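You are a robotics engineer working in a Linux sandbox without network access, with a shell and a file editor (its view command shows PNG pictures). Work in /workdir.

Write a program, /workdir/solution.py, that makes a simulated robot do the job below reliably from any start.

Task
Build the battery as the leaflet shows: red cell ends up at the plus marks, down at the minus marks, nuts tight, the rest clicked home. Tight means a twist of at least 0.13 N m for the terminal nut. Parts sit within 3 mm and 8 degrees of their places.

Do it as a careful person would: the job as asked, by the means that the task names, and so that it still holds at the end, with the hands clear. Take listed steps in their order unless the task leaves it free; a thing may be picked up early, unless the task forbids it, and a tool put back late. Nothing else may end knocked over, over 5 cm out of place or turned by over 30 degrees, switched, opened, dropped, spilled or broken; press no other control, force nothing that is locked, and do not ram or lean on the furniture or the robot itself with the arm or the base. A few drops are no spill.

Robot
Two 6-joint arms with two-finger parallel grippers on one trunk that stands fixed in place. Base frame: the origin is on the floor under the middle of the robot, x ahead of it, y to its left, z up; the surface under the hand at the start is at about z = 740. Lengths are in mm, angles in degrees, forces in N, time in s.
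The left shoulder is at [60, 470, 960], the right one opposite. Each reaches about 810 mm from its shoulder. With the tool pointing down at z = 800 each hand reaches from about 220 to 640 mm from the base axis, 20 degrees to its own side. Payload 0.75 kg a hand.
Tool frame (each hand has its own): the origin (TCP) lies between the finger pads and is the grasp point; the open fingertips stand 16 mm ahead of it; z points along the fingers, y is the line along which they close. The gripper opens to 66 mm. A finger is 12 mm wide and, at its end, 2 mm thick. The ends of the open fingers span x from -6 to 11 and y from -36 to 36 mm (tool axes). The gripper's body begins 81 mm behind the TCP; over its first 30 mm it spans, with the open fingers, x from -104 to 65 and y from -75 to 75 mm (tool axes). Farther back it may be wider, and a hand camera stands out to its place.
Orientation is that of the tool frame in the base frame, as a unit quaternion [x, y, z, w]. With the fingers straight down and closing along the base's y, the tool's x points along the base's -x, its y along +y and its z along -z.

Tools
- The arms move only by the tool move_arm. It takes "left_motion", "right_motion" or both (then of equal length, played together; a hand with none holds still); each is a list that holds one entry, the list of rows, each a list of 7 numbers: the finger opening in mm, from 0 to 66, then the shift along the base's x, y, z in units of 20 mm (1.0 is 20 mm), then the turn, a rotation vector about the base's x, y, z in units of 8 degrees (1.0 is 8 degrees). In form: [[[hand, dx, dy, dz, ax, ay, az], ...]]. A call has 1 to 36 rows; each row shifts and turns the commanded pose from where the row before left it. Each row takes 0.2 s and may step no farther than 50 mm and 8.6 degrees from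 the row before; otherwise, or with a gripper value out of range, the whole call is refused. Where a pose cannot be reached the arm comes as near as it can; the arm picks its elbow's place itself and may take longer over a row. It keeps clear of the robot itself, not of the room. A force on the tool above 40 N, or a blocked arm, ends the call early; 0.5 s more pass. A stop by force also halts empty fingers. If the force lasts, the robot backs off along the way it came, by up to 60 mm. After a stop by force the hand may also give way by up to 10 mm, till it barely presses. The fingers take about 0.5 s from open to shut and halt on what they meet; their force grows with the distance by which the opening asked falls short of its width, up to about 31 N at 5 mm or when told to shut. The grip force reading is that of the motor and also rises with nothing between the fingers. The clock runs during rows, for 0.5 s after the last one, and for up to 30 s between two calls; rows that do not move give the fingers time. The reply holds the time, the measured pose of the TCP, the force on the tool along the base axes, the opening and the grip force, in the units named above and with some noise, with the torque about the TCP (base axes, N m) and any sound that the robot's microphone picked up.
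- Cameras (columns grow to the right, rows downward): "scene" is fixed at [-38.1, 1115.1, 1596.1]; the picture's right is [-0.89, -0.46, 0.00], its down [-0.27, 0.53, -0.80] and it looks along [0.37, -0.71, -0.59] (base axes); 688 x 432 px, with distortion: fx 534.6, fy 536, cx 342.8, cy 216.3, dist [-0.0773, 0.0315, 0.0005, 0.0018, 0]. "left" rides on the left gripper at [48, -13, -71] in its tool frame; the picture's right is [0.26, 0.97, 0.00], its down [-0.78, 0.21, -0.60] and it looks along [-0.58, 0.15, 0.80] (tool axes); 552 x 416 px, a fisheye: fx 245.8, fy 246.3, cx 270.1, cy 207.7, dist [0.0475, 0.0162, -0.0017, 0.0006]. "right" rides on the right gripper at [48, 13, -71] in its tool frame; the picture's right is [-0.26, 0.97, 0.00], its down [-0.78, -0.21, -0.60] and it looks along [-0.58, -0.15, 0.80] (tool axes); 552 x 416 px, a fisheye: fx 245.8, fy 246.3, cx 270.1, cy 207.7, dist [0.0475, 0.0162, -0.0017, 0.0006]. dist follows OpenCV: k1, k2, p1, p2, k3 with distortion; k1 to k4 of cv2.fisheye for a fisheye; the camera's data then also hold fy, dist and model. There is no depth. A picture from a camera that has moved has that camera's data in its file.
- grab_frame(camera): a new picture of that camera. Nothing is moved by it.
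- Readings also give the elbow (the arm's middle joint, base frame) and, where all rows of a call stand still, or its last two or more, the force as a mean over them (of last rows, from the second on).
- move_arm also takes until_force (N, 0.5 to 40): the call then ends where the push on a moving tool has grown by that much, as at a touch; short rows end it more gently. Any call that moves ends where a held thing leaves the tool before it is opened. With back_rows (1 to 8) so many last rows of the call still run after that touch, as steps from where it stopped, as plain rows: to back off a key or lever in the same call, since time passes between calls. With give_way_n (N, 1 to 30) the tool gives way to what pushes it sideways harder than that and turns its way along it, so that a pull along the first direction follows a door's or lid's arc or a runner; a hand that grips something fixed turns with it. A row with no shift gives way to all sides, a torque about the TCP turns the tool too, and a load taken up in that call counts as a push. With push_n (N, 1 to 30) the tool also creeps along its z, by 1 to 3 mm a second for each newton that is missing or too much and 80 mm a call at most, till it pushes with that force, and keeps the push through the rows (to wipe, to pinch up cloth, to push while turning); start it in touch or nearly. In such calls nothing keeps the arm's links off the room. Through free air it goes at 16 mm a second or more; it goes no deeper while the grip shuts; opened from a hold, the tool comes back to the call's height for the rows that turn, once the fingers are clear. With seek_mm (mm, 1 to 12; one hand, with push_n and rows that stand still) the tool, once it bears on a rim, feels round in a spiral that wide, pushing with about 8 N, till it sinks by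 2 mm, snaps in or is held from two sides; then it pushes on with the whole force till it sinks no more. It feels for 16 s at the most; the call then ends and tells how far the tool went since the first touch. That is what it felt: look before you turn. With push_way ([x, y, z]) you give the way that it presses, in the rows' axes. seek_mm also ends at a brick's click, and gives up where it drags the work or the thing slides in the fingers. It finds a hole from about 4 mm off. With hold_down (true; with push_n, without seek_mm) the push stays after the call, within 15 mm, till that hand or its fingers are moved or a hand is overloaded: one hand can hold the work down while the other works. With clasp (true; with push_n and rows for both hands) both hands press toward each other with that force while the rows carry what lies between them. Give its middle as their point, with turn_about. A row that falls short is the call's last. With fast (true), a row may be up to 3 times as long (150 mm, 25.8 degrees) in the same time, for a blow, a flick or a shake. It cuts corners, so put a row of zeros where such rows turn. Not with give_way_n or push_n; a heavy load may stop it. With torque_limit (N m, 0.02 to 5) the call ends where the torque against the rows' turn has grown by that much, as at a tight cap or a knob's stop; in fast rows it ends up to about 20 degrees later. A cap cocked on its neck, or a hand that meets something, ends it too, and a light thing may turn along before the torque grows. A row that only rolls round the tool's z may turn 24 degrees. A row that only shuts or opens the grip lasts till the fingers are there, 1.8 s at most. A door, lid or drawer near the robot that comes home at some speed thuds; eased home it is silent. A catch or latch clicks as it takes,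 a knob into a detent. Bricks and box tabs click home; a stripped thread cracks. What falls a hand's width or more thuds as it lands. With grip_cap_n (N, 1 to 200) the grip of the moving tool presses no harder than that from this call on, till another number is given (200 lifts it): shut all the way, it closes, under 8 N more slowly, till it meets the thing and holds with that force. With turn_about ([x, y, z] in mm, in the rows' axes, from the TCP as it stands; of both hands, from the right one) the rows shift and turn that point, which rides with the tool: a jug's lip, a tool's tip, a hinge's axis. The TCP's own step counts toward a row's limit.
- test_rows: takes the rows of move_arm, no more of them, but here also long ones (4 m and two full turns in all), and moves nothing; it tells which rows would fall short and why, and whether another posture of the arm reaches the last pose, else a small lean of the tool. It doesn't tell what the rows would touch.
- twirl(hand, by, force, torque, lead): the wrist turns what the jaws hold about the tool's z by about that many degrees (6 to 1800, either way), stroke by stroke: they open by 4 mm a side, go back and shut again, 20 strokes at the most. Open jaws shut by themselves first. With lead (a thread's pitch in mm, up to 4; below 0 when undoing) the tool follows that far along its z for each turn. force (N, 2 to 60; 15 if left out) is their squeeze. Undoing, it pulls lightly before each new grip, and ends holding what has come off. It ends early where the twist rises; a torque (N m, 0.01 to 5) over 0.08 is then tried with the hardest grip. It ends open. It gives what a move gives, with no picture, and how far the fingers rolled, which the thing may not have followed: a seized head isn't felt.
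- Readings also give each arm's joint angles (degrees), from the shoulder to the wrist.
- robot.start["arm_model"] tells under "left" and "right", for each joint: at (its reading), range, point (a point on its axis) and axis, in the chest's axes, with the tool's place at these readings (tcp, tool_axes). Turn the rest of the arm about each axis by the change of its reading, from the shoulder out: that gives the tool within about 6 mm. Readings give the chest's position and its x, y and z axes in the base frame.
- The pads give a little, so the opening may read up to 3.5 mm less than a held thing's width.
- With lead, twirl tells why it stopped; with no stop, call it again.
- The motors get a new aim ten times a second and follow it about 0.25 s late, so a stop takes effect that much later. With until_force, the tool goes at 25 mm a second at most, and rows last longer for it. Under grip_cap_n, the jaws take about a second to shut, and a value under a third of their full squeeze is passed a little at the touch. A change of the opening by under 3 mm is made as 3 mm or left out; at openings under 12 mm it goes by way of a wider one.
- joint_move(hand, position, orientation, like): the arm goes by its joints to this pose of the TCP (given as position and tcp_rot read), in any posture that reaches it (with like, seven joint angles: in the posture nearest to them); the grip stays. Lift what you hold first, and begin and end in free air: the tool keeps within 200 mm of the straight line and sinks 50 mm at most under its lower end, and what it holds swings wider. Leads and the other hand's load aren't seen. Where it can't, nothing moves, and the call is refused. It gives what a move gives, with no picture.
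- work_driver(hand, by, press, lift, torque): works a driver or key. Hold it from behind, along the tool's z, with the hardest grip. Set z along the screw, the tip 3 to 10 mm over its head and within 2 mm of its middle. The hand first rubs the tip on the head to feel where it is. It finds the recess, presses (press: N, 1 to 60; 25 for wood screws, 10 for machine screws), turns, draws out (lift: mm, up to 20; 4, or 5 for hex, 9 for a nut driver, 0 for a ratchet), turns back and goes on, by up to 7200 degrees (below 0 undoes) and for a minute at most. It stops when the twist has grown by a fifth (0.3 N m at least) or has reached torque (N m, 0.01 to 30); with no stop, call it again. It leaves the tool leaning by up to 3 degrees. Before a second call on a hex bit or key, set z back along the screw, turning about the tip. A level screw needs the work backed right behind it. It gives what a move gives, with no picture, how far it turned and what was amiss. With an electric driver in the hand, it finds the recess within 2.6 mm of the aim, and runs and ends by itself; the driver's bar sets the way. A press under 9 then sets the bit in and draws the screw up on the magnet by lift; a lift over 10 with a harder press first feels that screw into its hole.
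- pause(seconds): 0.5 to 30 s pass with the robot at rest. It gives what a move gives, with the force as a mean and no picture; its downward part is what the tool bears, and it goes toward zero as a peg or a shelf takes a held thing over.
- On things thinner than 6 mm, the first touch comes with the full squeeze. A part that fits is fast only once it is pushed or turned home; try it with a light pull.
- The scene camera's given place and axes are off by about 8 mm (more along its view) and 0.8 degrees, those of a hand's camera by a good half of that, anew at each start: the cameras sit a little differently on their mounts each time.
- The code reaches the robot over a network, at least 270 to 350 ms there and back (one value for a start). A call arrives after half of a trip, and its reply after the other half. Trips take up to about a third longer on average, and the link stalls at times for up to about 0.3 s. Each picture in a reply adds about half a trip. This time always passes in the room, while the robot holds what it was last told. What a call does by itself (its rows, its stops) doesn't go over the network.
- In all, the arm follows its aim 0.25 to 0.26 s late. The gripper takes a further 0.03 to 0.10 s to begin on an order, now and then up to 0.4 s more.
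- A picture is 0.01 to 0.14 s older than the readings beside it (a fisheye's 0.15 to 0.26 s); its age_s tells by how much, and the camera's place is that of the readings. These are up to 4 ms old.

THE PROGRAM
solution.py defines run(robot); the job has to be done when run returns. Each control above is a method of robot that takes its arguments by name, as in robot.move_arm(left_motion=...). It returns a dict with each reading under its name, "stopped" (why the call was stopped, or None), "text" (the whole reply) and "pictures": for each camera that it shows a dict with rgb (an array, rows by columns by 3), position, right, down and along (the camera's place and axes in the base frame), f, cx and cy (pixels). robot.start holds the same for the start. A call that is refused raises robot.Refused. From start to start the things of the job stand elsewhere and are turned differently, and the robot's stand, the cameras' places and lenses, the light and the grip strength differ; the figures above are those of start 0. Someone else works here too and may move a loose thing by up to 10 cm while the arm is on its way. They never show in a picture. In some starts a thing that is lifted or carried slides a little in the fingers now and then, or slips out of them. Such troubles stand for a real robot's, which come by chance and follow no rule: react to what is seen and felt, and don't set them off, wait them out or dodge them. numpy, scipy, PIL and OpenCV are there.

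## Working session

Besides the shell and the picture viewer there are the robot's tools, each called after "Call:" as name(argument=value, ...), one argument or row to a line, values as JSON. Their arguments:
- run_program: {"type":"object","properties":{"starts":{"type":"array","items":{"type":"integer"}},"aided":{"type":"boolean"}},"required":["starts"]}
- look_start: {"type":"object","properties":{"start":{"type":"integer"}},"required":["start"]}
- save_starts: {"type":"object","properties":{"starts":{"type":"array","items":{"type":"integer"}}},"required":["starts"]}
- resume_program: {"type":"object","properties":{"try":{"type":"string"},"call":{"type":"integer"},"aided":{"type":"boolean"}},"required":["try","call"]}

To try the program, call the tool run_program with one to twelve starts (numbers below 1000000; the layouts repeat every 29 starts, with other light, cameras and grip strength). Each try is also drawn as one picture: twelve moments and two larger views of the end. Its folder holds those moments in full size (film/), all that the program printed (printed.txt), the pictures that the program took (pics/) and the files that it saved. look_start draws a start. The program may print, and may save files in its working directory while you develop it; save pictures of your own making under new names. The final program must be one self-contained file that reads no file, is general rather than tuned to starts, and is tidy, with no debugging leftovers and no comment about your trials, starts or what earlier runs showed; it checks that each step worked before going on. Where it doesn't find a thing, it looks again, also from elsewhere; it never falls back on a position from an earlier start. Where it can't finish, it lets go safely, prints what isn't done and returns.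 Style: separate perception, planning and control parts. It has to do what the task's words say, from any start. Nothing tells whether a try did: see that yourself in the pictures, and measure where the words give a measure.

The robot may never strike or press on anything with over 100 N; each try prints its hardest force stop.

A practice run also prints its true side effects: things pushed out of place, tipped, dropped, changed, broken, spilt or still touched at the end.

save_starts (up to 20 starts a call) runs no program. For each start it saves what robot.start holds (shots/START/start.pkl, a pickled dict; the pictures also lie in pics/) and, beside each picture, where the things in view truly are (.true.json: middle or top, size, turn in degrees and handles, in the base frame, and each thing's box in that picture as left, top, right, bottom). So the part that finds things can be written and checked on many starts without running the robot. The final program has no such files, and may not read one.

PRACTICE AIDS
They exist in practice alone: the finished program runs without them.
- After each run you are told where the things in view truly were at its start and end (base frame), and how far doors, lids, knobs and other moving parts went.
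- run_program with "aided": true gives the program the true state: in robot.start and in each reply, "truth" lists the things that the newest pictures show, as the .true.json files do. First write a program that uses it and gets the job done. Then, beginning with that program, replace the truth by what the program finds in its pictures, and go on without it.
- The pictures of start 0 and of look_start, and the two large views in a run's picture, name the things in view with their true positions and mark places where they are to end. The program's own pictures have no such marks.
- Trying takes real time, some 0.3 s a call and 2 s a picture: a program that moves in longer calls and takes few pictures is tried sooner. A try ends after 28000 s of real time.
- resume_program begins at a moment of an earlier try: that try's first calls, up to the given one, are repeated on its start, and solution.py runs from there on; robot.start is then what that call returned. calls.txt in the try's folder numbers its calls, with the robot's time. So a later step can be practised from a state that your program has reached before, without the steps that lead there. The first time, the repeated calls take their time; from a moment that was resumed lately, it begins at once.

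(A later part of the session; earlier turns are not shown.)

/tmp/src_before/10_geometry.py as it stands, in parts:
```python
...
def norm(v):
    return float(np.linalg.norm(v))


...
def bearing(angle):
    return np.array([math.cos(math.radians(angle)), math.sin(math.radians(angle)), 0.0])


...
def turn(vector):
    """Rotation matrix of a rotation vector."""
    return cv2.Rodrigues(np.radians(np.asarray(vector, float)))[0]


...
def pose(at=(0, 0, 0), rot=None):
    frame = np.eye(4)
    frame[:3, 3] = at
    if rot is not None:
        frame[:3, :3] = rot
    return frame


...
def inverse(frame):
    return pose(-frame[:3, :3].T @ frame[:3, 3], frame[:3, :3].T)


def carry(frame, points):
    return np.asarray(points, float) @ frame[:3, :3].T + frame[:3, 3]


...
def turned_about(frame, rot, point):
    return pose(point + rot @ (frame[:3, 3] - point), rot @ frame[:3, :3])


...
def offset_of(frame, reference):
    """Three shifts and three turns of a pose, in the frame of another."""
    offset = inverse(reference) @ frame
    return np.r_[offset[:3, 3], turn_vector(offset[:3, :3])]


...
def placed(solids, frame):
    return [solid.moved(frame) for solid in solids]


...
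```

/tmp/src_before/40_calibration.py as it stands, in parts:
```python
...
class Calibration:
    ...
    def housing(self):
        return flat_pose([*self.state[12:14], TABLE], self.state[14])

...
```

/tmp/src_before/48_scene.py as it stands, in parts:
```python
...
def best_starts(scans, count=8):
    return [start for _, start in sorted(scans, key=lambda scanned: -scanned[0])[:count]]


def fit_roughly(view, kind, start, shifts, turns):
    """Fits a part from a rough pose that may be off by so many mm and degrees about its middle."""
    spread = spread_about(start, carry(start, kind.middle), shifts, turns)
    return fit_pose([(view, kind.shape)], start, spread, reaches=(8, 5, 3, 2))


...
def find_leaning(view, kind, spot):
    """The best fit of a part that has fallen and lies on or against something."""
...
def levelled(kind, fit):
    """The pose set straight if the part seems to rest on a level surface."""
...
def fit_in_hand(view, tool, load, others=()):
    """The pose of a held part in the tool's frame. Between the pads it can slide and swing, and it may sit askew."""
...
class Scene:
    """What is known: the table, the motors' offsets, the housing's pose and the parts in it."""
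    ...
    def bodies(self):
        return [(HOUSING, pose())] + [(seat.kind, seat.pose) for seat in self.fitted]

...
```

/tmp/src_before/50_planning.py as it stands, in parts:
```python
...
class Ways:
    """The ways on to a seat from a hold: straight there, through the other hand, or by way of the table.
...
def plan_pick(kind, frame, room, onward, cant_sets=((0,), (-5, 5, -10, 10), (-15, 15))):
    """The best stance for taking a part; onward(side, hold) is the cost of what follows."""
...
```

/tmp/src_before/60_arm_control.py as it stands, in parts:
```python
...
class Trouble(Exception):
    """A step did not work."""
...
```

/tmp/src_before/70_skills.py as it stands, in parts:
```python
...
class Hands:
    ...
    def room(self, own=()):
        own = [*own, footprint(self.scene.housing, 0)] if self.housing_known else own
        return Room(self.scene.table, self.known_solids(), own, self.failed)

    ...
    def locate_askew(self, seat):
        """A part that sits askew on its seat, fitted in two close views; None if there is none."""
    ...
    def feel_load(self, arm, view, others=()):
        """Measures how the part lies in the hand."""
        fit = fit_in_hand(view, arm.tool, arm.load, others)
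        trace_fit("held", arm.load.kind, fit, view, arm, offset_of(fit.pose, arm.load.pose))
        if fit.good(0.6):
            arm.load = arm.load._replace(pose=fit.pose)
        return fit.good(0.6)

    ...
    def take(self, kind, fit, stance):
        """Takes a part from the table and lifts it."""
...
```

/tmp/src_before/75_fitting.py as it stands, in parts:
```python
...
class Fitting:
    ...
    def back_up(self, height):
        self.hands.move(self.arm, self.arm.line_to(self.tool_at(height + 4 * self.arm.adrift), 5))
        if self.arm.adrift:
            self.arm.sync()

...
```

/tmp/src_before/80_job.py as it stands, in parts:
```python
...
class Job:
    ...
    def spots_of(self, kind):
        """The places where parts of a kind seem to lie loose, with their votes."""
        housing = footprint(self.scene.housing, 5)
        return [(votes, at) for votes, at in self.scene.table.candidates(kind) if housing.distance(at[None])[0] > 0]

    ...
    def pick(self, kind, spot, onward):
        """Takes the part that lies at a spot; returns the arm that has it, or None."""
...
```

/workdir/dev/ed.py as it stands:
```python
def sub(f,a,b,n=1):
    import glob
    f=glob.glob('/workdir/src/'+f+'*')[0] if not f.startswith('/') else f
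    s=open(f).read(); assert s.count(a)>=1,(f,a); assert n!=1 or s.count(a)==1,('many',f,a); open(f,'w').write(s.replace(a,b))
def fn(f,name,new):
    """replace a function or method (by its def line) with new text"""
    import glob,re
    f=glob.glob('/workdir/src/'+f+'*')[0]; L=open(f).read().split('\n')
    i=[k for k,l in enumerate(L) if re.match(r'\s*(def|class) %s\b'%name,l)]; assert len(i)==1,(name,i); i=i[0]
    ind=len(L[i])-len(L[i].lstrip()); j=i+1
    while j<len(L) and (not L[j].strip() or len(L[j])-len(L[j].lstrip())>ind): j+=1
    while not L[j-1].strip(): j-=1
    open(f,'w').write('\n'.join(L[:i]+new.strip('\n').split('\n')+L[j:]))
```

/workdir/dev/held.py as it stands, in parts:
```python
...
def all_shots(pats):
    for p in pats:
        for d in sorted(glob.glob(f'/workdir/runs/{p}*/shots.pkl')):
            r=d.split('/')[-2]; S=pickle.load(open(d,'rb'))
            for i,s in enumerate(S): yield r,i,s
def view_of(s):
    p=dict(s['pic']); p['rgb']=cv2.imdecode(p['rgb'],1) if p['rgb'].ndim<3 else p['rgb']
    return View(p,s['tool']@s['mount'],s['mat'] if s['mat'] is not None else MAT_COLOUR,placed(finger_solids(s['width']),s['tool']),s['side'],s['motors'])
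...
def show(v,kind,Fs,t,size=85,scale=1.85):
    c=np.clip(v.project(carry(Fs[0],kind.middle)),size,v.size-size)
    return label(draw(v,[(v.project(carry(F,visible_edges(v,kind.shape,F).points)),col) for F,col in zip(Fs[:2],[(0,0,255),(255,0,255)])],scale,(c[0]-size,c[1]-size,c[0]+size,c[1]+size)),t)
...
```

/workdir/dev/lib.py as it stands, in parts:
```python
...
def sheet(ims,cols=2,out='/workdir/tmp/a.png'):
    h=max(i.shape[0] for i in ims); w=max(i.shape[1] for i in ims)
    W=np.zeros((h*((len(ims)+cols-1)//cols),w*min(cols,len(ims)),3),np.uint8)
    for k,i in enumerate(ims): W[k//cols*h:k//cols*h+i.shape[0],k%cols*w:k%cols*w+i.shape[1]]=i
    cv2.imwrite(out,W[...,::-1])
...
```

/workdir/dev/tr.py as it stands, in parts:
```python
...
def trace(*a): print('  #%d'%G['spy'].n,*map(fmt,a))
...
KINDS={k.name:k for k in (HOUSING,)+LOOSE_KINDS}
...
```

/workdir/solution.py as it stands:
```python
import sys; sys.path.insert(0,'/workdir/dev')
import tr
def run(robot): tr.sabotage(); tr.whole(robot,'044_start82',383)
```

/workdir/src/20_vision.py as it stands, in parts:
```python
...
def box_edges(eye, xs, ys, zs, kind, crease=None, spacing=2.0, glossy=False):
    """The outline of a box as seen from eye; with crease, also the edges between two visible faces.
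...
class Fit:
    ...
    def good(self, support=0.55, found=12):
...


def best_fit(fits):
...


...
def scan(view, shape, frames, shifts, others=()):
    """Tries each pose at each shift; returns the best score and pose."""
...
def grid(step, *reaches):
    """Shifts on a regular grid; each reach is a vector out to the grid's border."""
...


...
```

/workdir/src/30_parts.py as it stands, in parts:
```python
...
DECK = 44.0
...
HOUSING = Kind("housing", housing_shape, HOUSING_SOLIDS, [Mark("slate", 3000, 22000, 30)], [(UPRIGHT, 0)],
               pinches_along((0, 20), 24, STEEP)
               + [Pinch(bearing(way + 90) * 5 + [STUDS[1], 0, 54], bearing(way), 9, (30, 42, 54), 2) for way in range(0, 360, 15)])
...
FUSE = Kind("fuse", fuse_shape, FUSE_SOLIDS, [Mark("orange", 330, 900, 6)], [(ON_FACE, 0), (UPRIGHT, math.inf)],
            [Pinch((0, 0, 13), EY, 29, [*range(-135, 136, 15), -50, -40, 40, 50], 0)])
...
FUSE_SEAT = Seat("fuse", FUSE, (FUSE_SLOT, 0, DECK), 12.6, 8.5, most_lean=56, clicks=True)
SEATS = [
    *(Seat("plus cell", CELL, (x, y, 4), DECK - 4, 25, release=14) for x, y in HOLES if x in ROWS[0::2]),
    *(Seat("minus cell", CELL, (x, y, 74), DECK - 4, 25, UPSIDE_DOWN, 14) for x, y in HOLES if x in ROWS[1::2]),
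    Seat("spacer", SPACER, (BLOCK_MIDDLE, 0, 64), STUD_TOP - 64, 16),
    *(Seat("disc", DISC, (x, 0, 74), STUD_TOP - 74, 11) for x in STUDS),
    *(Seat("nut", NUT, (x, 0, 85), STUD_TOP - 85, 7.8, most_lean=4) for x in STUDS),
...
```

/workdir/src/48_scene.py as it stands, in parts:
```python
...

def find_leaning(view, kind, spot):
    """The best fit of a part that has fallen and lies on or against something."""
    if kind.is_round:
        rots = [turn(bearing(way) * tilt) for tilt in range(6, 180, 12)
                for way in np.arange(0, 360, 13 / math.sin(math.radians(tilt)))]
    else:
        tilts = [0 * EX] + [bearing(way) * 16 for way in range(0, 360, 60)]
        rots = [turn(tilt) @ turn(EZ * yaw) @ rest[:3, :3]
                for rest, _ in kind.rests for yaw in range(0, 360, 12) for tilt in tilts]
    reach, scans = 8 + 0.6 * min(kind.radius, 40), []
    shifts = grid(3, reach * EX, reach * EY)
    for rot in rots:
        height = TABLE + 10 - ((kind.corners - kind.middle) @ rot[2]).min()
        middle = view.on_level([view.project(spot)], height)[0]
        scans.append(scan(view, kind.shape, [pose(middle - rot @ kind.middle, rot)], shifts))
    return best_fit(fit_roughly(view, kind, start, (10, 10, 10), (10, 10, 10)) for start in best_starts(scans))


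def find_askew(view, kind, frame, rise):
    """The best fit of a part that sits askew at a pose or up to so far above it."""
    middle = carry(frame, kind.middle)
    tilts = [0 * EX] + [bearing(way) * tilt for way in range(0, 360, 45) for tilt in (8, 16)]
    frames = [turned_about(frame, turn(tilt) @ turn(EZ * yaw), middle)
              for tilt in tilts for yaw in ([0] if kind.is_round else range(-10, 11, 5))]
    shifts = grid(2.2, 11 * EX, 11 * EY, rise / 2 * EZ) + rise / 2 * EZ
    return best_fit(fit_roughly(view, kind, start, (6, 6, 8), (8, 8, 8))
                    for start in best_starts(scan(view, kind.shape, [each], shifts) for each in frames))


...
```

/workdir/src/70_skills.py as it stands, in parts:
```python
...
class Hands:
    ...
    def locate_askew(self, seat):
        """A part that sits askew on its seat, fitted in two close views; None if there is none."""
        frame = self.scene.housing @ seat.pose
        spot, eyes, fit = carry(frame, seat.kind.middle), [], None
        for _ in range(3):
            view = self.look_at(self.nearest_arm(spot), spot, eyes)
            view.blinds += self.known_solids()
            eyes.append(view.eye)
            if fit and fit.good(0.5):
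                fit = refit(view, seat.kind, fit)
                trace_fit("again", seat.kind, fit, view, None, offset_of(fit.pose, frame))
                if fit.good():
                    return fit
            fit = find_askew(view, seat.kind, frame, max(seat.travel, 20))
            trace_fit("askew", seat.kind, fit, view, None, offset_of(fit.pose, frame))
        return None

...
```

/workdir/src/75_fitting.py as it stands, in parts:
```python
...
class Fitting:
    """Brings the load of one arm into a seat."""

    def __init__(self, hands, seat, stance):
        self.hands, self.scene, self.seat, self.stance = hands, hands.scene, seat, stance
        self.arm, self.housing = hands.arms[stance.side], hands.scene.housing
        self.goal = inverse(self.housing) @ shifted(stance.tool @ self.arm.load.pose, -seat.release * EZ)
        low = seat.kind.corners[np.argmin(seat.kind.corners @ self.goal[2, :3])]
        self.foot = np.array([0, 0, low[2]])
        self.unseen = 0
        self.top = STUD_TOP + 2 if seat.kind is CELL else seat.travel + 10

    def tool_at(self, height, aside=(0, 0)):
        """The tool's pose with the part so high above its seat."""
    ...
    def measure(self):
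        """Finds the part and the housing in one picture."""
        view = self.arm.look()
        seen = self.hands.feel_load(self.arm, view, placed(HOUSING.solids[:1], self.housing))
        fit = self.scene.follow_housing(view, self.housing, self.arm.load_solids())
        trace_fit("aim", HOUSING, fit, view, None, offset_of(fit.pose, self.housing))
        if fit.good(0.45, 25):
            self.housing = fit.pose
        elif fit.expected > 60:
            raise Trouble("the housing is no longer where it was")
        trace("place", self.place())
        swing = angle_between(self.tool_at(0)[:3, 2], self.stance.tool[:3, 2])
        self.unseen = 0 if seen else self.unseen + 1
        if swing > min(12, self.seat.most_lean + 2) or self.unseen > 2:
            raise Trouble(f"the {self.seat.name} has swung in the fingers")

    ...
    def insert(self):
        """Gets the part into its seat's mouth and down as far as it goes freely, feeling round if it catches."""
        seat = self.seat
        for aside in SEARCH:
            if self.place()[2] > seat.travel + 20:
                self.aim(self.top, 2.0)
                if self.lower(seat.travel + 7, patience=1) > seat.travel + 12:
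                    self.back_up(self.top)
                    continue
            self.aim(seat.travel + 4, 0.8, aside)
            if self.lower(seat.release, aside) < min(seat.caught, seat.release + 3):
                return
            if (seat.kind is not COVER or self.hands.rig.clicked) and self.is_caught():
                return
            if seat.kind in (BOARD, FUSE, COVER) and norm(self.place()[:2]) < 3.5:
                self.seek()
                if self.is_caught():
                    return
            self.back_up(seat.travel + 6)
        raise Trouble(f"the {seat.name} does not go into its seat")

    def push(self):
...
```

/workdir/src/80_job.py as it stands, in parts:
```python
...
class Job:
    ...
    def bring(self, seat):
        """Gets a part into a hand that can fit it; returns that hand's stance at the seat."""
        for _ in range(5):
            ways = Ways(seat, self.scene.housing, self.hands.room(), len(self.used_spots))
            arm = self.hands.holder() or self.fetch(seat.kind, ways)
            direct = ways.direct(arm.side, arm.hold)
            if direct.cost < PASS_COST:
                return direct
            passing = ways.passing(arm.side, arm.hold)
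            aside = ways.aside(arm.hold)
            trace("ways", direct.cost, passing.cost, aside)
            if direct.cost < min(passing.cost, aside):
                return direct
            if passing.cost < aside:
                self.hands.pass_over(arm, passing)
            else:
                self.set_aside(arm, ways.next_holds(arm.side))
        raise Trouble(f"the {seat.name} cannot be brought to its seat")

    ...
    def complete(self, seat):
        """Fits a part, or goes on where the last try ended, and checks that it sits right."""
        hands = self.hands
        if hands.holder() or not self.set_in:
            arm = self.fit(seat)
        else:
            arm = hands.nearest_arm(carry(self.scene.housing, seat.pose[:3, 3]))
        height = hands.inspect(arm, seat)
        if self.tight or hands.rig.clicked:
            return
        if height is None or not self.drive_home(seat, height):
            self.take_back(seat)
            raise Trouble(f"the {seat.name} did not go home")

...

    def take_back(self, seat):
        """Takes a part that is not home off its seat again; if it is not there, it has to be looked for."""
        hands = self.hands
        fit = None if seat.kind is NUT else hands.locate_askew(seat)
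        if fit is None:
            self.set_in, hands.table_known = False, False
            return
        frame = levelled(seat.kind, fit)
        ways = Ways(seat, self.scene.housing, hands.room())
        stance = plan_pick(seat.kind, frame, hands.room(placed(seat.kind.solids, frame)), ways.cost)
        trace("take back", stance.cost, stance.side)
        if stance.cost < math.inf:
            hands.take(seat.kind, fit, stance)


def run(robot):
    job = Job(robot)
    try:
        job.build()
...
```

```bash
cd /workdir/dev; cat > t_gloss.py <<'EOF'
from held import *
import lib
name=sys.argv[2]; kind=KINDS[name]
if name=='cap': kind.held_shape=lambda eye: box_edges(eye, (-7.3, 7.3), (-12.8, 12.8), (0, 15.9), "red", spacing=1.5,glossy=True)
seqs=[]; last=None
for r,i,s in all_shots(sys.argv[1].split(',')):
    f=[f for f in s.get('fits',[]) if f[0]=='held' and f[1]==name]
    if not f:
        if not s['load']: last=None
        continue
    if last!=(r,s['side']): seqs.append([])
    last=(r,s['side']); seqs[-1].append((r,i,s))
foot=np.array([0,0,kind.corners[:,2].min()])
for seq in seqs:
    out=[]
    for g in (0,0.3,0.42):
        lib.GRAZING=g; P=seq[0][2]['load'][1]; js=[]; sup=[]
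        for r,i,s in seq:
            fit=fit_in_hand(view_of(s),s['tool'],Load(kind,P,0),placed(HOUSING.solids[:1],s['H']))
            if fit.good(0.6): js.append(norm(carry(fit.pose,foot)-carry(P,foot))); P=fit.pose
            sup.append(fit.support)
        out.append('j0 %.1f jump %4.1f sum %4.1f sup %.2f'%(js[0] if js else -1,max(js[1:],default=0),sum(js[1:]),min(sup)))
    eye=carry(inverse(P),seq[0][2]['mount'][:3,3])-kind.middle
    print('%-12s %3d n%2d look %4.0f |'%(seq[0][0],seq[0][1],len(seq),np.degrees(np.arctan2(eye[0],eye[2]))),' | '.join(out))
EOF
python t_gloss.py 036,039,044,046 fuse; python t_gloss.py 036,039,044 cap
```

```text
036_start0   238 n 2 look  -54 | j0 1.2 jump  0.3 sum  0.3 sup 0.89 | j0 1.2 jump  0.3 sum  0.3 sup 0.89 | j0 1.6 jump  0.1 sum  0.1 sup 0.92
036_start0   243 n 2 look  -55 | j0 0.4 jump  0.5 sum  0.5 sup 0.97 | j0 0.4 jump  0.5 sum  0.5 sup 0.97 | j0 0.4 jump  0.5 sum  0.5 sup 0.97
036_start0   248 n 2 look  -55 | j0 0.6 jump  0.2 sum  0.2 sup 0.95 | j0 0.6 jump  0.2 sum  0.2 sup 0.95 | j0 0.6 jump  0.2 sum  0.2 sup 0.94
036_start0   253 n 2 look  -55 | j0 0.8 jump  0.2 sum  0.2 sup 0.94 | j0 0.8 jump  0.2 sum  0.2 sup 0.94 | j0 1.0 jump  0.1 sum  0.1 sup 0.96
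036_start0   258 n 2 look  -55 | j0 0.7 jump  0.1 sum  0.1 sup 0.93 | j0 0.7 jump  0.1 sum  0.1 sup 0.93 | j0 0.7 jump  0.1 sum  0.1 sup 0.91
036_start0   263 n 2 look  -55 | j0 0.5 jump  0.2 sum  0.2 sup 0.95 | j0 0.5 jump  0.2 sum  0.2 sup 0.95 | j0 0.6 jump  0.3 sum  0.3 sup 0.95
036_start0   268 n 2 look  -55 | j0 0.5 jump  0.1 sum  0.1 sup 0.96 | j0 0.5 jump  0.1 sum  0.1 sup 0.96 | j0 0.7 jump  0.2 sum  0.2 sup 0.96
036_start0   273 n 2 look  -55 | j0 0.3 jump  0.1 sum  0.1 sup 0.95 | j0 0.3 jump  0.1 sum  0.1 sup 0.95 | j0 0.5 jump  0.2 sum  0.2 sup 0.93
036_start0   278 n 2 look  -55 | j0 0.9 jump  0.1 sum  0.1 sup 0.91 | j0 0.9 jump  0.1 sum  0.1 sup 0.91 | j0 1.1 jump  0.3 sum  0.3 sup 0.95
036_start0   283 n 2 look  -55 | j0 0.2 jump  0.1 sum  0.1 sup 0.95 | j0 0.2 jump  0.1 sum  0.1 sup 0.95 | j0 0.2 jump  0.1 sum  0.1 sup 0.94
036_start0   288 n 2 look  -55 | j0 0.5 jump  0.1 sum  0.1 sup 0.92 | j0 0.5 jump  0.1 sum  0.1 sup 0.92 | j0 0.5 jump  0.1 sum  0.1 sup 0.93
036_start0   293 n 2 look  -55 | j0 0.6 jump  0.4 sum  0.4 sup 0.97 | j0 0.6 jump  0.4 sum  0.4 sup 0.97 | j0 1.0 jump  0.2 sum  0.2 sup 0.95
036_start0   298 n 2 look  -55 | j0 1.0 jump  0.1 sum  0.1 sup 0.94 | j0 1.0 jump  0.1 sum  0.1 sup 0.94 | j0 1.1 jump  0.2 sum  0.2 sup 0.89
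036_start0   303 n 2 look  -55 | j0 1.4 jump  0.2 sum  0.2 sup 0.87 | j0 1.4 jump  0.2 sum  0.2 sup 0.87 | j0 1.7 jump  0.1 sum  0.1 sup 0.91
036_start0   308 n 2 look  -55 | j0 0.5 jump  0.3 sum  0.3 sup 0.91 | j0 0.5 jump  0.3 sum  0.3 sup 0.91 | j0 0.9 jump  0.4 sum  0.4 sup 0.91
036_start0   313 n 2 look  -55 | j0 1.4 jump  0.2 sum  0.2 sup 0.96 | j0 1.4 jump  0.2 sum  0.2 sup 0.96 | j0 1.6 jump  0.2 sum  0.2 sup 0.96
036_start0   318 n 2 look  -55 | j0 0.5 jump  0.2 sum  0.2 sup 0.96 | j0 0.5 jump  0.2 sum  0.2 sup 0.96 | j0 0.6 jump  0.1 sum  0.1 sup 0.99
036_start0   323 n 2 look  -56 | j0 0.3 jump  0.1 sum  0.1 sup 0.96 | j0 0.3 jump  0.1 sum  0.1 sup 0.96 | j0 0.4 jump  0.1 sum  0.1 sup 0.97
036_start0   328 n 2 look  -55 | j0 0.9 jump  0.1 sum  0.1 sup 0.96 | j0 0.9 jump  0.1 sum  0.1 sup 0.96 | j0 1.1 jump  0.2 sum  0.2 sup 0.97
036_start0   333 n 2 look  -56 | j0 0.7 jump  0.2 sum  0.2 sup 0.95 | j0 0.7 jump  0.2 sum  0.2 sup 0.95 | j0 0.8 jump  0.3 sum  0.3 sup 0.97
036_start0   338 n 2 look  -55 | j0 0.6 jump  0.2 sum  0.2 sup 0.97 | j0 0.6 jump  0.2 sum  0.2 sup 0.97 | j0 0.8 jump  0.1 sum  0.1 sup 0.97
036_start0   343 n 2 look  -55 | j0 0.5 jump  0.1 sum  0.1 sup 0.95 | j0 0.5 jump  0.1 sum  0.1 sup 0.95 | j0 0.8 jump  0.4 sum  0.4 sup 0.95
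036_start0   348 n 2 look  -55 | j0 0.8 jump  0.1 sum  0.1 sup 0.96 | j0 0.8 jump  0.1 sum  0.1 sup 0.96 | j0 0.8 jump  0.1 sum  0.1 sup 0.96
036_start0   353 n 2 look  -55 | j0 0.7 jump  0.1 sum  0.1 sup 0.96 | j0 0.7 jump  0.1 sum  0.1 sup 0.96 | j0 0.7 jump  0.1 sum  0.1 sup 0.95
036_start0   358 n 2 look  -55 | j0 0.8 jump  0.2 sum  0.2 sup 0.96 | j0 0.8 jump  0.2 sum  0.2 sup 0.96 | j0 1.1 jump  0.3 sum  0.3 sup 0.93
036_start0   363 n 2 look  -55 | j0 0.6 jump  0.2 sum  0.2 sup 0.92 | j0 0.6 jump  0.2 sum  0.2 sup 0.92 | j0 0.6 jump  0.1 sum  0.1 sup 0.92
036_start0   368 n 2 look  -55 | j0 0.7 jump  0.1 sum  0.1 sup 0.95 | j0 0.7 jump  0.1 sum  0.1 sup 0.95 | j0 0.9 jump  0.2 sum  0.2 sup 0.95
036_start0   373 n 2 look  -55 | j0 0.5 jump  0.1 sum  0.1 sup 0.95 | j0 0.5 jump  0.1 sum  0.1 sup 0.95 | j0 0.7 jump  0.2 sum  0.2 sup 0.88
036_start0   378 n 2 look  -55 | j0 0.2 jump  0.4 sum  0.4 sup 0.93 | j0 0.2 jump  0.4 sum  0.4 sup 0.93 | j0 0.2 jump  0.2 sum  0.2 sup 0.93
036_start0   383 n 2 look  -55 | j0 0.4 jump  0.2 sum  0.2 sup 0.96 | j0 0.4 jump  0.2 sum  0.2 sup 0.96 | j0 0.4 jump  0.1 sum  0.1 sup 0.98
036_start0   388 n 2 look  -55 | j0 0.8 jump  0.1 sum  0.1 sup 0.96 | j0 0.8 jump  0.1 sum  0.1 sup 0.96 | j0 1.1 jump  0.3 sum  0.3 sup 0.96
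036_start0   393 n 2 look  -55 | j0 0.7 jump  0.2 sum  0.2 sup 0.93 | j0 0.7 jump  0.2 sum  0.2 sup 0.93 | j0 0.7 jump  0.3 sum  0.3 sup 0.89
036_start0   398 n 2 look  -55 | j0 0.3 jump  0.1 sum  0.1 sup 0.95 | j0 0.3 jump  0.1 sum  0.1 sup 0.95 | j0 0.6 jump  0.3 sum  0.3 sup 0.96
036_start0   403 n 2 look  -55 | j0 0.6 jump  0.4 sum  0.4 sup 0.93 | j0 0.6 jump  0.4 sum  0.4 sup 0.93 | j0 0.6 jump  0.3 sum  0.3 sup 0.93
036_start0   408 n 2 look  -55 | j0 0.6 jump  0.2 sum  0.2 sup 0.91 | j0 0.6 jump  0.2 sum  0.2 sup 0.91 | j0 0.5 jump  0.3 sum  0.3 sup 0.91
036_start1   226 n11 look  -14 | j0 0.9 jump  0.4 sum  2.0 sup 0.88 | j0 1.6 jump  2.0 sum  5.8 sup 0.91 | j0 1.6 jump  2.0 sum  5.8 sup 0.91
036_start10  233 n 2 look  -42 | j0 1.0 jump  0.3 sum  0.3 sup 0.89 | j0 0.9 jump  0.3 sum  0.3 sup 0.90 | j0 0.9 jump  0.3 sum  0.3 sup 0.90
036_start10  258 n 2 look  -42 | j0 0.5 jump  0.3 sum  0.3 sup 0.93 | j0 0.4 jump  0.3 sum  0.3 sup 0.94 | j0 0.4 jump  0.3 sum  0.3 sup 0.94
036_start10  263 n 2 look  -42 | j0 1.4 jump  0.5 sum  0.5 sup 0.90 | j0 1.4 jump  0.5 sum  0.5 sup 0.91 | j0 1.4 jump  0.5 sum  0.5 sup 0.91
036_start10  268 n 2 look  -46 | j0 1.5 jump  0.2 sum  0.2 sup 0.97 | j0 1.5 jump  0.3 sum  0.3 sup 0.97 | j0 1.5 jump  0.3 sum  0.3 sup 0.97
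036_start10  273 n 7 look  -68 | j0 1.4 jump  1.0 sum  1.8 sup 0.85 | j0 1.7 jump  0.8 sum  1.7 sup 0.82 | j0 1.7 jump  0.8 sum  1.7 sup 0.82
036_start3   233 n 5 look  -68 | j0 0.7 jump  1.3 sum  3.1 sup 0.82 | j0 0.5 jump  0.8 sum  1.7 sup 0.76 | j0 0.5 jump  0.8 sum  1.7 sup 0.76
036_start4   222 n 2 look  -29 | j0 0.7 jump  0.4 sum  0.4 sup 0.92 | j0 0.7 jump  0.4 sum  0.4 sup 0.92 | j0 0.7 jump  0.4 sum  0.4 sup 0.92
036_start4   227 n 5 look  -73 | j0 1.8 jump  0.6 sum  1.1 sup 0.94 | j0 2.1 jump  1.5 sum  3.8 sup 0.76 | j0 2.1 jump  1.5 sum  3.8 sup 0.76
036_start5   223 n 4 look  -25 | j0 0.9 jump  0.5 sum  0.9 sup 0.90 | j0 0.9 jump  0.5 sum  0.9 sup 0.90 | j0 3.2 jump  0.9 sum  1.2 sup 0.83
036_start8   247 n16 look -110 | j0 1.1 jump  0.8 sum  5.0 sup 0.78 | j0 1.7 jump  1.6 sum  8.2 sup 0.80 | j0 0.6 jump  2.8 sum 13.5 sup 0.83
039_start15  210 n 2 look -144 | j0 0.7 jump  1.0 sum  1.0 sup 0.82 | j0 0.7 jump  1.0 sum  1.0 sup 0.82 | j0 0.7 jump  1.0 sum  1.0 sup 0.82
039_start16  215 n 2 look  -56 | j0 1.3 jump  0.3 sum  0.3 sup 0.90 | j0 1.3 jump  0.3 sum  0.3 sup 0.90 | j0 1.6 jump  0.5 sum  0.5 sup 0.94
039_start17  257 n 2 look -143 | j0 0.6 jump  0.8 sum  0.8 sup 0.84 | j0 0.6 jump  0.8 sum  0.8 sup 0.84 | j0 0.6 jump  0.8 sum  0.8 sup 0.84
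039_start17  262 n 5 look  -20 | j0 0.5 jump  1.1 sum  2.9 sup 0.91 | j0 0.4 jump  3.3 sum  5.0 sup 0.91 | j0 1.4 jump  1.3 sum  3.6 sup 0.92
039_start18  220 n 2 look -110 | j0 0.2 jump  0.3 sum  0.3 sup 0.87 | j0 0.2 jump  0.3 sum  0.3 sup 0.87 | j0 1.0 jump  0.3 sum  0.3 sup 0.91
039_start19   29 n 2 look -112 | j0 0.6 jump  0.2 sum  0.2 sup 0.83 | j0 0.6 jump  0.2 sum  0.2 sup 0.83 | j0 0.8 jump  0.4 sum  0.4 sup 0.89
039_start19  238 n 6 look  -72 | j0 0.5 jump  0.7 sum  1.6 sup 0.87 | j0 0.3 jump  4.7 sum 11.4 sup 0.85 | j0 0.3 jump  6.7 sum 14.6 sup 0.69
039_start21  283 n 2 look  -72 | j0 0.5 jump  0.2 sum  0.2 sup 0.87 | j0 0.5 jump  2.1 sum  2.1 sup 0.82 | j0 0.5 jump  2.1 sum  2.1 sup 0.82
039_start21  321 n 2 look  -55 | j0 0.6 jump  0.2 sum  0.2 sup 0.96 | j0 0.6 jump  0.2 sum  0.2 sup 0.96 | j0 0.7 jump  0.2 sum  0.2 sup 0.87
039_start21  326 n 2 look  -55 | j0 0.4 jump  0.0 sum  0.0 sup 0.99 | j0 0.4 jump  0.0 sum  0.0 sup 0.99 | j0 0.5 jump  0.0 sum  0.0 sup 0.93
039_start21  347 n12 look  -13 | j0 1.5 jump  0.5 sum  2.2 sup 0.88 | j0 6.1 jump  6.9 sum 10.6 sup 0.92 | j0 6.1 jump  7.5 sum 12.6 sup 0.92
039_start22  234 n 5 look    7 | j0 0.8 jump  0.5 sum  1.1 sup 0.84 | j0 0.8 jump  0.5 sum  1.3 sup 0.84 | j0 0.9 jump 18.8 sum 22.0 sup 0.90
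044_start58  204 n 5 look  -15 | j0 0.4 jump  0.7 sum  1.7 sup 0.90 | j0 1.6 jump  1.7 sum  5.0 sup 0.91 | j0 1.6 jump  1.7 sum  5.0 sup 0.91
044_start59  228 n 6 look  -14 | j0 1.3 jump  0.4 sum  1.1 sup 0.88 | j0 1.9 jump  1.6 sum  4.3 sup 0.86 | j0 1.9 jump  1.6 sum  4.3 sup 0.86
044_start61  211 n 6 look  -70 | j0 0.3 jump  0.8 sum  1.9 sup 0.78 | j0 0.4 jump  0.9 sum  2.3 sup 0.81 | j0 0.4 jump  0.9 sum  2.3 sup 0.81
044_start64  263 n 2 look -149 | j0 1.4 jump  0.5 sum  0.5 sup 0.77 | j0 1.4 jump  0.5 sum  0.5 sup 0.77 | j0 1.4 jump  0.5 sum  0.5 sup 0.77
044_start64  268 n 5 look  -13 | j0 0.4 jump  2.2 sum  2.8 sup 0.79 | j0 1.9 jump  6.0 sum 11.3 sup 0.79 | j0 1.9 jump  6.0 sum 11.3 sup 0.79
044_start65  249 n 2 look  -54 | j0 0.8 jump  0.2 sum  0.2 sup 0.90 | j0 0.8 jump  0.2 sum  0.2 sup 0.90 | j0 0.8 jump  0.2 sum  0.2 sup 0.90
044_start65  254 n 4 look  -16 | j0 1.3 jump  0.7 sum  1.4 sup 0.90 | j0 2.4 jump  1.4 sum  3.4 sup 0.92 | j0 2.4 jump  1.4 sum  3.4 sup 0.92
044_start66  229 n 2 look -111 | j0 0.7 jump  0.5 sum  0.5 sup 0.79 | j0 1.4 jump  0.8 sum  0.8 sup 0.88 | j0 0.8 jump  1.1 sum  1.1 sup 0.88
044_start66  234 n 5 look  -70 | j0 0.9 jump  0.5 sum  1.2 sup 0.84 | j0 0.8 jump  0.8 sum  1.6 sup 0.85 | j0 0.8 jump  0.8 sum  1.6 sup 0.85
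044_start67   29 n 2 look  -55 | j0 1.1 jump  2.8 sum  2.8 sup 0.90 | j0 1.1 jump  2.8 sum  2.8 sup 0.90 | j0 1.5 jump  3.4 sum  3.4 sup 0.88
044_start67  304 n 2 look  -56 | j0 4.0 jump  0.1 sum  0.1 sup 0.93 | j0 4.0 jump  0.1 sum  0.1 sup 0.93 | j0 4.5 jump  0.3 sum  0.3 sup 0.89
044_start67  309 n 6 look  -17 | j0 1.0 jump  0.8 sum  2.8 sup 0.90 | j0 2.0 jump  1.1 sum  3.9 sup 0.88 | j0 2.0 jump  1.1 sum  3.9 sup 0.88
044_start69  226 n 4 look  -17 | j0 0.7 jump  1.2 sum  2.1 sup 0.94 | j0 2.8 jump  1.3 sum  3.4 sup 0.89 | j0 2.8 jump  1.3 sum  3.4 sup 0.89
044_start82  206 n 6 look  -19 | j0 1.9 jump  0.4 sum  1.8 sup 0.90 | j0 2.3 jump  1.4 sum  3.5 sup 0.88 | j0 2.3 jump  1.5 sum  4.3 sup 0.94
044_start85  239 n 2 look -129 | j0 1.0 jump  1.0 sum  1.0 sup 0.77 | j0 0.9 jump  1.0 sum  1.0 sup 0.80 | j0 0.9 jump  1.0 sum  1.0 sup 0.80
044_start85  244 n 6 look  -16 | j0 0.2 jump  1.0 sum  2.0 sup 0.88 | j0 2.4 jump  1.2 sum  3.9 sup 0.87 | j0 2.4 jump  1.2 sum  3.9 sup 0.87
044_start86  268 n 2 look  -56 | j0 0.9 jump  0.4 sum  0.4 sup 0.96 | j0 0.9 jump  0.4 sum  0.4 sup 0.96 | j0 1.2 jump  0.9 sum  0.9 sup 0.93
044_start86  273 n 5 look  -12 | j0 1.4 jump  0.4 sum  0.8 sup 0.79 | j0 3.2 jump  1.4 sum  5.1 sup 0.88 | j0 3.2 jump  1.4 sum  5.1 sup 0.88
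046_start82  145 n 6 look  -20 | j0 1.0 jump  1.3 sum  3.0 sup 0.88 | j0 1.1 jump  1.7 sum  3.9 sup 0.87 | j0 1.6 jump  1.5 sum  3.7 sup 0.91
046_start82  157 n14 look  -11 | j0 0.9 jump 10.7 sum 51.6 sup 0.71 | j0 1.1 jump  6.3 sum 20.4 sup 0.87 | j0 1.1 jump  6.3 sum 20.4 sup 0.87
036_start10  298 n 4 look  -55 | j0 1.1 jump  0.6 sum  1.0 sup 0.97 | j0 1.1 jump  0.6 sum  1.0 sup 1.00 | j0 1.4 jump  2.8 sum  4.0 sup 0.90
036_start4   254 n 5 look  -26 | j0 0.8 jump  0.1 sum  0.4 sup 1.00 | j0 0.7 jump  0.2 sum  0.4 sup 0.98 | j0 0.8 jump  0.7 sum  1.4 sup 0.97
036_start5   268 n 2 look   13 | j0 2.1 jump  0.1 sum  0.1 sup 1.00 | j0 2.1 jump  0.1 sum  0.1 sup 0.93 | j0 2.1 jump  0.1 sum  0.1 sup 0.93
036_start5   273 n 5 look  -26 | j0 1.8 jump  0.3 sum  0.5 sup 0.88 | j0 1.8 jump  0.3 sum  0.5 sup 0.88 | j0 1.8 jump  0.5 sum  0.7 sup 0.93
039_start17  286 n 5 look   24 | j0 0.4 jump  0.1 sum  0.4 sup 1.00 | j0 0.4 jump  0.3 sum  0.6 sup 0.98 | j0 0.5 jump  0.8 sum  2.1 sup 0.95
039_start19  257 n 4 look  -40 | j0 0.9 jump  0.6 sum  1.4 sup 1.00 | j0 0.9 jump  0.6 sum  1.4 sup 0.97 | j0 0.9 jump  0.6 sum  1.4 sup 0.97
039_start21   33 n 2 look  -31 | j0 0.4 jump  0.2 sum  0.2 sup 1.00 | j0 0.4 jump  0.2 sum  0.2 sup 1.00 | j0 0.6 jump  0.2 sum  0.2 sup 1.00
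039_start21  372 n 5 look  -32 | j0 0.9 jump  0.4 sum  0.7 sup 1.00 | j0 0.9 jump  0.4 sum  0.7 sup 1.00 | j0 0.8 jump  0.3 sum  0.5 sup 1.00
039_start22  262 n 4 look   -4 | j0 1.5 jump  0.7 sum  1.1 sup 0.95 | j0 1.6 jump  0.6 sum  1.0 sup 1.00 | j0 1.6 jump  0.6 sum  1.0 sup 1.00
044_start58  226 n 5 look  -29 | j0 1.1 jump  0.3 sum  1.0 sup 1.00 | j0 1.1 jump  0.3 sum  1.0 sup 1.00 | j0 1.2 jump  0.5 sum  1.2 sup 0.94
044_start59  249 n 5 look  -31 | j0 1.0 jump  0.4 sum  0.7 sup 1.00 | j0 1.1 jump  0.4 sum  0.8 sup 1.00 | j0 1.4 jump  0.4 sum  0.9 sup 0.96
044_start61  230 n 2 look   26 | j0 2.1 jump  0.3 sum  0.3 sup 1.00 | j0 2.1 jump  0.2 sum  0.2 sup 0.96 | j0 2.1 jump  0.2 sum  0.2 sup 0.96
044_start61  235 n 5 look  -55 | j0 0.7 jump  0.1 sum  0.1 sup 1.00 | j0 0.7 jump  0.2 sum  0.6 sup 1.00 | j0 0.6 jump  2.3 sum  2.7 sup 0.95
044_start64  287 n 3 look   42 | j0 1.0 jump  0.9 sum  1.6 sup 0.94 | j0 1.0 jump  0.9 sum  1.6 sup 0.89 | j0 1.0 jump  0.9 sum  1.6 sup 0.89
044_start65  273 n 4 look  -31 | j0 4.2 jump  0.2 sum  0.5 sup 0.98 | j0 4.2 jump  0.2 sum  0.5 sup 0.98 | j0 4.1 jump  0.2 sum  0.4 sup 0.95
044_start66  271 n 4 look   30 | j0 0.5 jump  0.1 sum  0.2 sup 0.91 | j0 0.5 jump  0.1 sum  0.2 sup 0.92 | j0 0.7 jump  0.1 sum  0.2 sup 0.97
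044_start67  327 n 5 look  -29 | j0 1.5 jump  0.2 sum  0.7 sup 0.97 | j0 1.6 jump  0.2 sum  0.6 sup 0.97 | j0 2.2 jump  0.6 sum  1.4 sup 0.94
044_start69  241 n 4 look  -63 | j0 1.5 jump  0.9 sum  2.0 sup 0.90 | j0 1.5 jump  0.9 sum  2.0 sup 0.90 | j0 1.5 jump  0.9 sum  2.2 sup 0.92
044_start82  227 n 3 look  -16 | j0 0.5 jump  0.4 sum  0.7 sup 1.00 | j0 0.7 jump  0.8 sum  0.9 sup 0.95 | j0 0.7 jump  0.8 sum  0.9 sup 0.95
044_start85  262 n 4 look  -29 | j0 0.6 jump  0.6 sum  1.0 sup 1.00 | j0 0.7 jump  0.6 sum  1.0 sup 1.00 | j0 1.4 jump  1.2 sum  1.9 sup 0.96
044_start86  294 n 3 look  -20 | j0 0.1 jump  1.7 sum  2.1 sup 0.97 | j0 0.6 jump  1.9 sum  2.2 sup 0.94 | j0 0.6 jump  1.9 sum  2.2 sup 0.94
```

```bash
cd /workdir/dev; cp /tmp/src_before/20_vision.py /tmp/src_before/30_parts.py ../src/; cat > /tmp/e3.py <<'EOF'
from ed import *
sub('75_fit','''    """Brings the load of one arm into a seat."""
''','''    """Brings the load of one arm into a seat.

    The fuse's glossy sides mirror the deck, so close to it the fuse is measured only after it has missed its slot.
    """
''')
sub('75_fit','''        self.unseen = 0
        self.top''','''        self.unseen, self.load_trusted = 0, seat.kind is FUSE
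        self.top''')
sub('75_fit','seen = self.hands.feel_load(self.arm, view, placed(HOUSING.solids[:1], self.housing))','seen = self.load_trusted or self.hands.feel_load(self.arm, view, placed(HOUSING.solids[:1], self.housing))')
sub('75_fit','''            self.back_up(seat.travel + 6)
''','''            self.back_up(seat.travel + 6)
            self.load_trusted = False
''')
sub('48_scene','''def find_leaning(view, kind, spot):
    """The best fit of a part that has fallen and lies on or against something."""''','''def find_leaning(view, kind, spot, level=TABLE + 10, doubt=8):
    """The best fit of a part that has fallen and lies on or against something, at about this level."""''')
sub('48_scene','reach, scans = 8 + 0.6','reach, scans = doubt + 0.6')
sub('48_scene','height = TABLE + 10 - ((kind','height = level - ((kind')
fn('48_scene','find_askew','''
def find_askew(view, seat, housing):
    """The best fit of a part that sits askew on its seat or has fallen over there."""
    kind, frame, rise = seat.kind, housing @ seat.pose, max(seat.travel, 20)
    middle = carry(frame, kind.middle)
    tilts = [0 * EX] + [bearing(way) * tilt for way in range(0, 360, 45) for tilt in (8, 16)]
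    frames = [turned_about(frame, turn(tilt) @ turn(EZ * yaw), middle)
              for tilt in tilts for yaw in ([0] if kind.is_round else range(-10, 11, 5))]
    shifts = grid(2.2, 11 * EX, 11 * EY, rise / 2 * EZ) + rise / 2 * EZ
    starts = best_starts(scan(view, kind.shape, [each], shifts) for each in frames)
    fits = [fit_roughly(view, kind, start, (6, 6, 8), (8, 8, 8)) for start in starts]
    if not kind.is_long:
        under = carry(housing, [*seat.pose[:2, 3], np.clip(seat.pose[2, 3], DECK, 76)])
        fits.append(find_leaning(view, kind, under + 8 * EZ, under[2], 18))
    return best_fit(fits)
''')
sub('70_skills','fit = find_askew(view, seat.kind, frame, max(seat.travel, 20))','fit = find_askew(view, seat, self.scene.housing)')
sub('70_skills','"""A part that sits askew on its seat, fitted in two close views; None if there is none."""','"""A part that is on or near its seat, fitted in two close views; None if there is none."""')
EOF
PYTHONPATH=. python /tmp/e3.py; cat > t_askew.py <<'EOF'
from held import *
S={i:s for r,i,s in all_shots(['046'])}
ims=[]
for i in (154,171,172,173,174,175,176):
    s=S[i]; v=view_of(s); sc=Scene(); sc.fitted=[SEATS[k] for k in s['fitted']]
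    v.blinds+=[so for k,f in sc.bodies() for so in placed(k.solids,s['H']@f)]
    t=time.time(); fit=find_askew(v,FUSE_SEAT,s['H']); print(i,'%.2f %.2f'%(fit.support,fit.merit),fit.found,offset_of(fit.pose,s['H']@FUSE_SEAT.pose),'%.1fs'%(time.time()-t))
    ims.append(show(v,FUSE,[fit.pose],str(i)))
sheet(ims,4)
EOF
python t_askew.py
```

```text
154 0.98 0.94 58 [-0.89  0.64  6.72 -1.3   0.05  0.83] 3.5s
171 1.00 1.05 87 [ 9.09  1.48  3.81 -1.59 91.77 -2.12] 3.6s
172 1.00 1.02 104 [ 9.24  4.    6.19 -1.98 91.34 -0.37] 4.1s
173 0.99 0.93 71 [ 8.26  6.03  3.09  0.71 88.31  1.04] 4.4s
174 0.97 0.93 32 [11.31  4.04 -8.7  -0.88  8.43  1.45] 4.1s
175 1.00 1.02 104 [ 8.81  3.99  6.22 -1.8  89.97 -0.61] 4.0s
176 0.99 1.00 74 [ 8.46  4.34  2.95  0.54 89.82  1.79] 3.6s
```

```bash
cd /workdir/dev; cat > /tmp/e4.py <<'EOF'
from ed import *
sub('80_job','''            self.take_back(seat)
            raise Trouble(f"the {seat.name} did not go home")''','''            self.set_in = height is not None
            if not self.take_back(seat) and not self.set_in:
                hands.table_known = False
            raise Trouble(f"the {seat.name} did not go home")''')
fn('80_job','take_back','''
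    def take_back(self, seat):
        """Takes a part that is not home off the housing again; returns the arm that has it, or None."""
        hands, kind = self.hands, seat.kind
        fit = hands.locate_askew(seat)
        if fit is None:
            return None
        if kind is NUT and norm(gap(self.scene.housing @ seat.pose, fit.pose)[0][:2]) < 5:
            self.set_in = True
            return None
        frame, ways = levelled(kind, fit), Ways(seat, self.scene.housing, hands.room())
        stance = plan_pick(kind, frame, hands.room(placed(kind.solids, frame)), ways.cost)
        trace("take back", stance.cost, stance.side)
        if stance.cost == math.inf:
            return None
        hands.take(kind, fit, stance)
        return self.arms[stance.side]
''')
fn('80_job','fetch','''
    def fetch(self, seat, ways):
        """Takes a part for a seat from the table or, if it has fallen there, from the housing."""
        kind = seat.kind
        spots = [carry(frame, kind.middle) for other, frame in reversed(self.scene.laid) if other is kind]
        spots += [at for _, at in self.spots_of(kind)[:6]]
        arm = next(filter(None, (self.pick(kind, spot, ways.cost) for spot in spots)), None) or self.take_back(seat)
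        if arm is None:
            self.hands.table_known = False
            raise Trouble(f"no {kind.name} was found")
        return arm
''')
sub('80_job','self.fetch(seat.kind, ways)','self.fetch(seat, ways)')
EOF
PYTHONPATH=. python /tmp/e4.py; sed -n 1136,1146p ../runs/046_start82/calls.txt; grep -n "#114[0-7]" ../runs/046_start82/log.txt | cut -c1-120; cd ..; printf "import sys; sys.path.insert(0,'/workdir/dev')\nimport tr\ndef run(robot): tr.askew(robot,'046_start82',1039,1141)\n" > solution.py
```

```text
1136 2257.4 s move_arm
1137 2259.2 s move_arm
1138 2260.8 s move_arm
1139 2262.0 s move_arm
1140 2264.0 s move_arm
1141 2264.3 s grab_frame
1142 2269.6 s move_arm
1143 2269.9 s grab_frame
1144 2274.7 s move_arm
1145 2275.0 s grab_frame
1146 2277.6 s move_arm
513:  #1141 housing right 0.77 133 [-0.1 -1.9 -0.0 0.0 -0.1 -0.5] H [318.0 -16.8 -42.6] off [1.3 -0.0 -0.5 -2.8 1.1 -1.8
514:  #1141 seated fuse s171 sup 0.00 0 [345.3 -42.6 788.4]  [0.0 0.0 0.0 0.0 0.0 0.0]
515:  #1143 housing right 0.76 201 [0.5 -0.5 1.1 -0.5 -0.3 -0.2] H [318.1 -17.0 -42.7] off [1.3 -0.0 -0.5 -2.9 1.1 -1.8]
516:  #1143 seated fuse s172 sup 0.00 0 [345.7 -42.7 789.6]  [0.0 0.0 0.0 0.0 0.0 0.0]
517:  #1145 housing right 0.81 223 [1.6 1.5 1.3 0.6 -0.3 -0.3] H [318.4 -17.1 -42.8] off [1.3 -0.0 -0.5 -2.9 1.1 -1.9]
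518:  #1145 seated fuse s173 sup 0.00 0 [347.1 -43.0 789.7]  [0.0 0.0 0.0 0.0 0.0 0.0]
519:  #1147 askew fuse s174 sup 0.94 31 [357.7 -47.8 779.8]  [11.4 4.0 -8.5 -0.9 8.3 1.7]
```

```bash
cd /workdir; printf "import sys; sys.path.insert(0,'/workdir/dev')\nimport tr\ndef run(robot): tr.askew(robot,'046_start82',1039,1140)\n" > solution.py
```

```text
(no output)
```

Call:
resume_program(
  try="046_start82",
  call=1140,
  aided=true,
)

```text
start 82: the program ran to its end; ended at 2351 s after 47 calls; force stops 0; side effects: none; picture: runs/047_start82/film.png
truly, at the start (base frame, mm): battery housing middle [380.0, 28.0, 786.0], turned 0.0 degrees; battery cell middle [285.0, 292.0, 775.0], turned -121.0 degrees; battery cell middle [332.0, 286.0, 775.0], turned -47.0 degrees; battery cell middle [369.0, 126.0, 775.0], turned 21.0 degrees; battery cell middle [452.0, 94.0, 775.0], turned 134.0 degrees; battery cell middle [545.0, 359.0, 779.0], turned -91.0 degrees; battery cell middle [615.0, 357.0, 775.0], turned 62.0 degrees; battery cell middle [543.0, 259.0, 779.0], turned -91.0 degrees; battery cell middle [509.0, 71.0, 775.0], turned 0.0 degrees; cell spacer middle [646.0, 87.0, 746.0], turned -82.0 degrees; copper contact disc middle [517.0, -36.0, 746.0], turned 111.0 degrees; copper contact disc middle [731.0, -292.0, 746.0], turned 62.0 degrees; terminal nut middle [412.0, -164.0, 747.0], turned -123.0 degrees; terminal nut middle [396.0, -286.0, 747.0], turned -74.0 degrees; battery cover middle [640.0, -226.0, 755.0], turned -89.0 degrees; balance board middle [538.0, -320.0, 762.0], turned -95.0 degrees
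truly, at the end (base frame, mm): battery housing middle [323.0, -16.0, 786.0], turned -43.0 degrees; battery cell middle [316.0, 7.0, 779.0], turned -164.0 degrees; battery cell middle [260.0, 25.0, 779.0], turned 150.0 degrees; battery cell middle [318.0, -29.0, 779.0], turned -161.0 degrees; battery cell middle [335.0, -10.0, 779.0], turned 121.0 degrees; battery cell middle [296.0, 27.0, 779.0], turned 93.0 degrees; battery cell middle [277.0, 44.0, 779.0], turned -43.0 degrees; cell spacer middle [297.0, 7.0, 810.0], turned -43.0 degrees; copper contact disc middle [278.0, 26.0, 819.0], turned 55.0 degrees; copper contact disc middle [317.0, -11.0, 819.0], turned 77.0 degrees; battery cover middle [297.0, 7.0, 827.0], turned 137.0 degrees; blade fuse middle [350.0, -41.0, 789.0], turned 137.0 degrees; cell holder middle [517.0, 284.0, 749.0], turned -91.0 degrees; fittings holder middle [517.0, -250.0, 750.0], turned -95.0 degrees; spacer rest middle [640.0, 255.0, 746.0], turned -90.0 degrees
```

```bash
cd /workdir; grep -v "housing" runs/047_start82/log.txt | cut -c1-150 | head -60
```

```text
  #1145 seated fuse s0 sup 0.00 0 [346.1 -41.0 790.3] err [-15.9 8.0 2.3] tilt 0/90 yaw -76.9 [0.0 0.0 0.0 0.0 0.0 0.0]
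  #1148 seated fuse s1 sup 0.00 0 [346.4 -42.0 789.9] err [-15.6 7.0 1.9] tilt 0/90 yaw -77.4 [0.0 0.0 0.0 0.0 0.0 0.0]
  #1150 seated fuse s2 sup 0.00 0 [347.4 -42.0 790.4] err [-14.6 7.0 2.4] tilt 0/90 yaw -77.0 [0.0 0.0 0.0 0.0 0.0 0.0]
  #1152 askew fuse s3 sup 0.88 91 [359.1 -47.6 789.4] err [-2.9 1.4 1.4] tilt 87/90 yaw -44.3 [8.8 4.2 5.1 1.1 86.9 1.9]
  #1154 again fuse s4 sup 1.00 74 [358.7 -49.0 787.8] err [-3.3 -0.0 -0.2] tilt 89/90 yaw 76.8 [9.5 2.9 3.8 -0.6 89.2 -0.1]
  #1154 take back 7.9 right
  #1156 hover fuse s5 sup 0.91 94 [359.6 -47.4 790.3] err [-2.4 1.6 2.3] tilt 89/90 yaw 85.6 
  #1160 grip 28.0 29 [1.7 0.3 -0.5 -0.2 0.3 -0.1]
  #1162 held fuse s6 sup 0.94 73 [358.3 -48.2 873.6] err [-3.7 0.8 2.6] tilt 90/90 yaw 47.4 [-0.7 -0.1 0.4 -0.3 -0.4 -0.0]
Once more: the fuse did not go home.
!! #1162 Trouble the fuse did not go home | complete:239
  #1165 held fuse s7 sup 0.94 73 [359.3 -47.8 879.7] err [-3.7 1.2 2.7] tilt 89/90 yaw 24.2 [-0.1 0.0 0.0 -0.1 0.1 -0.0]
  #1167 held fuse s8 sup 0.95 75 [345.5 -102.0 873.3] err [-2.5 1.0 2.3] tilt 1/1 yaw -0.1 [-0.2 0.1 0.2 0.3 0.5 -0.1]
  #1169 place [-1.2 -2.2 24.8]
  #1173 place [0.6 -0.5 16.6]
  #1174 lower 9.6 [-0.3 1.3 10.0] F [2.0 -0.4 5.9]
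  #1175 lower 3.0 [-0.2 1.4 9.7] F [-0.9 -3.9 11.3]
  #1176 lower 6.7 [-0.5 1.2 6.5] F [0.7 -0.5 5.6]
  #1177 lower -0.5 [-0.2 1.4 5.1] F [-5.7 -7.1 10.7]
  #1178 lower 2.1 [-0.4 1.5 5.1] F [4.1 1.3 6.1]
  #1179 lower 2.1 [-0.2 1.5 4.2] F [-1.8 -2.6 13.3]
  #1180 place [-0.7 1.1 4.2]
  #1181 push 9 [-0.7 1.2 4.1] [-1.2 -3.0 15.0]
   #1182 move_arm 2339.0 ['heard: snap']
  #1182 push 15 [-0.8 1.3 -0.3] [-3.2 -4.5 18.5]
  #1186 seated fuse s12 sup 0.97 62 [347.3 -40.7 789.9] err [-2.7 0.3 0.9] tilt 0/1 yaw 0.2 [-0.2 0.3 0.8 -0.1 -0.0 -0.0]
== checkpoint 1186 fuse t=2344 real 71
RESULT 15 clicks 1
calls 1187 t 2350.8 real 73
```

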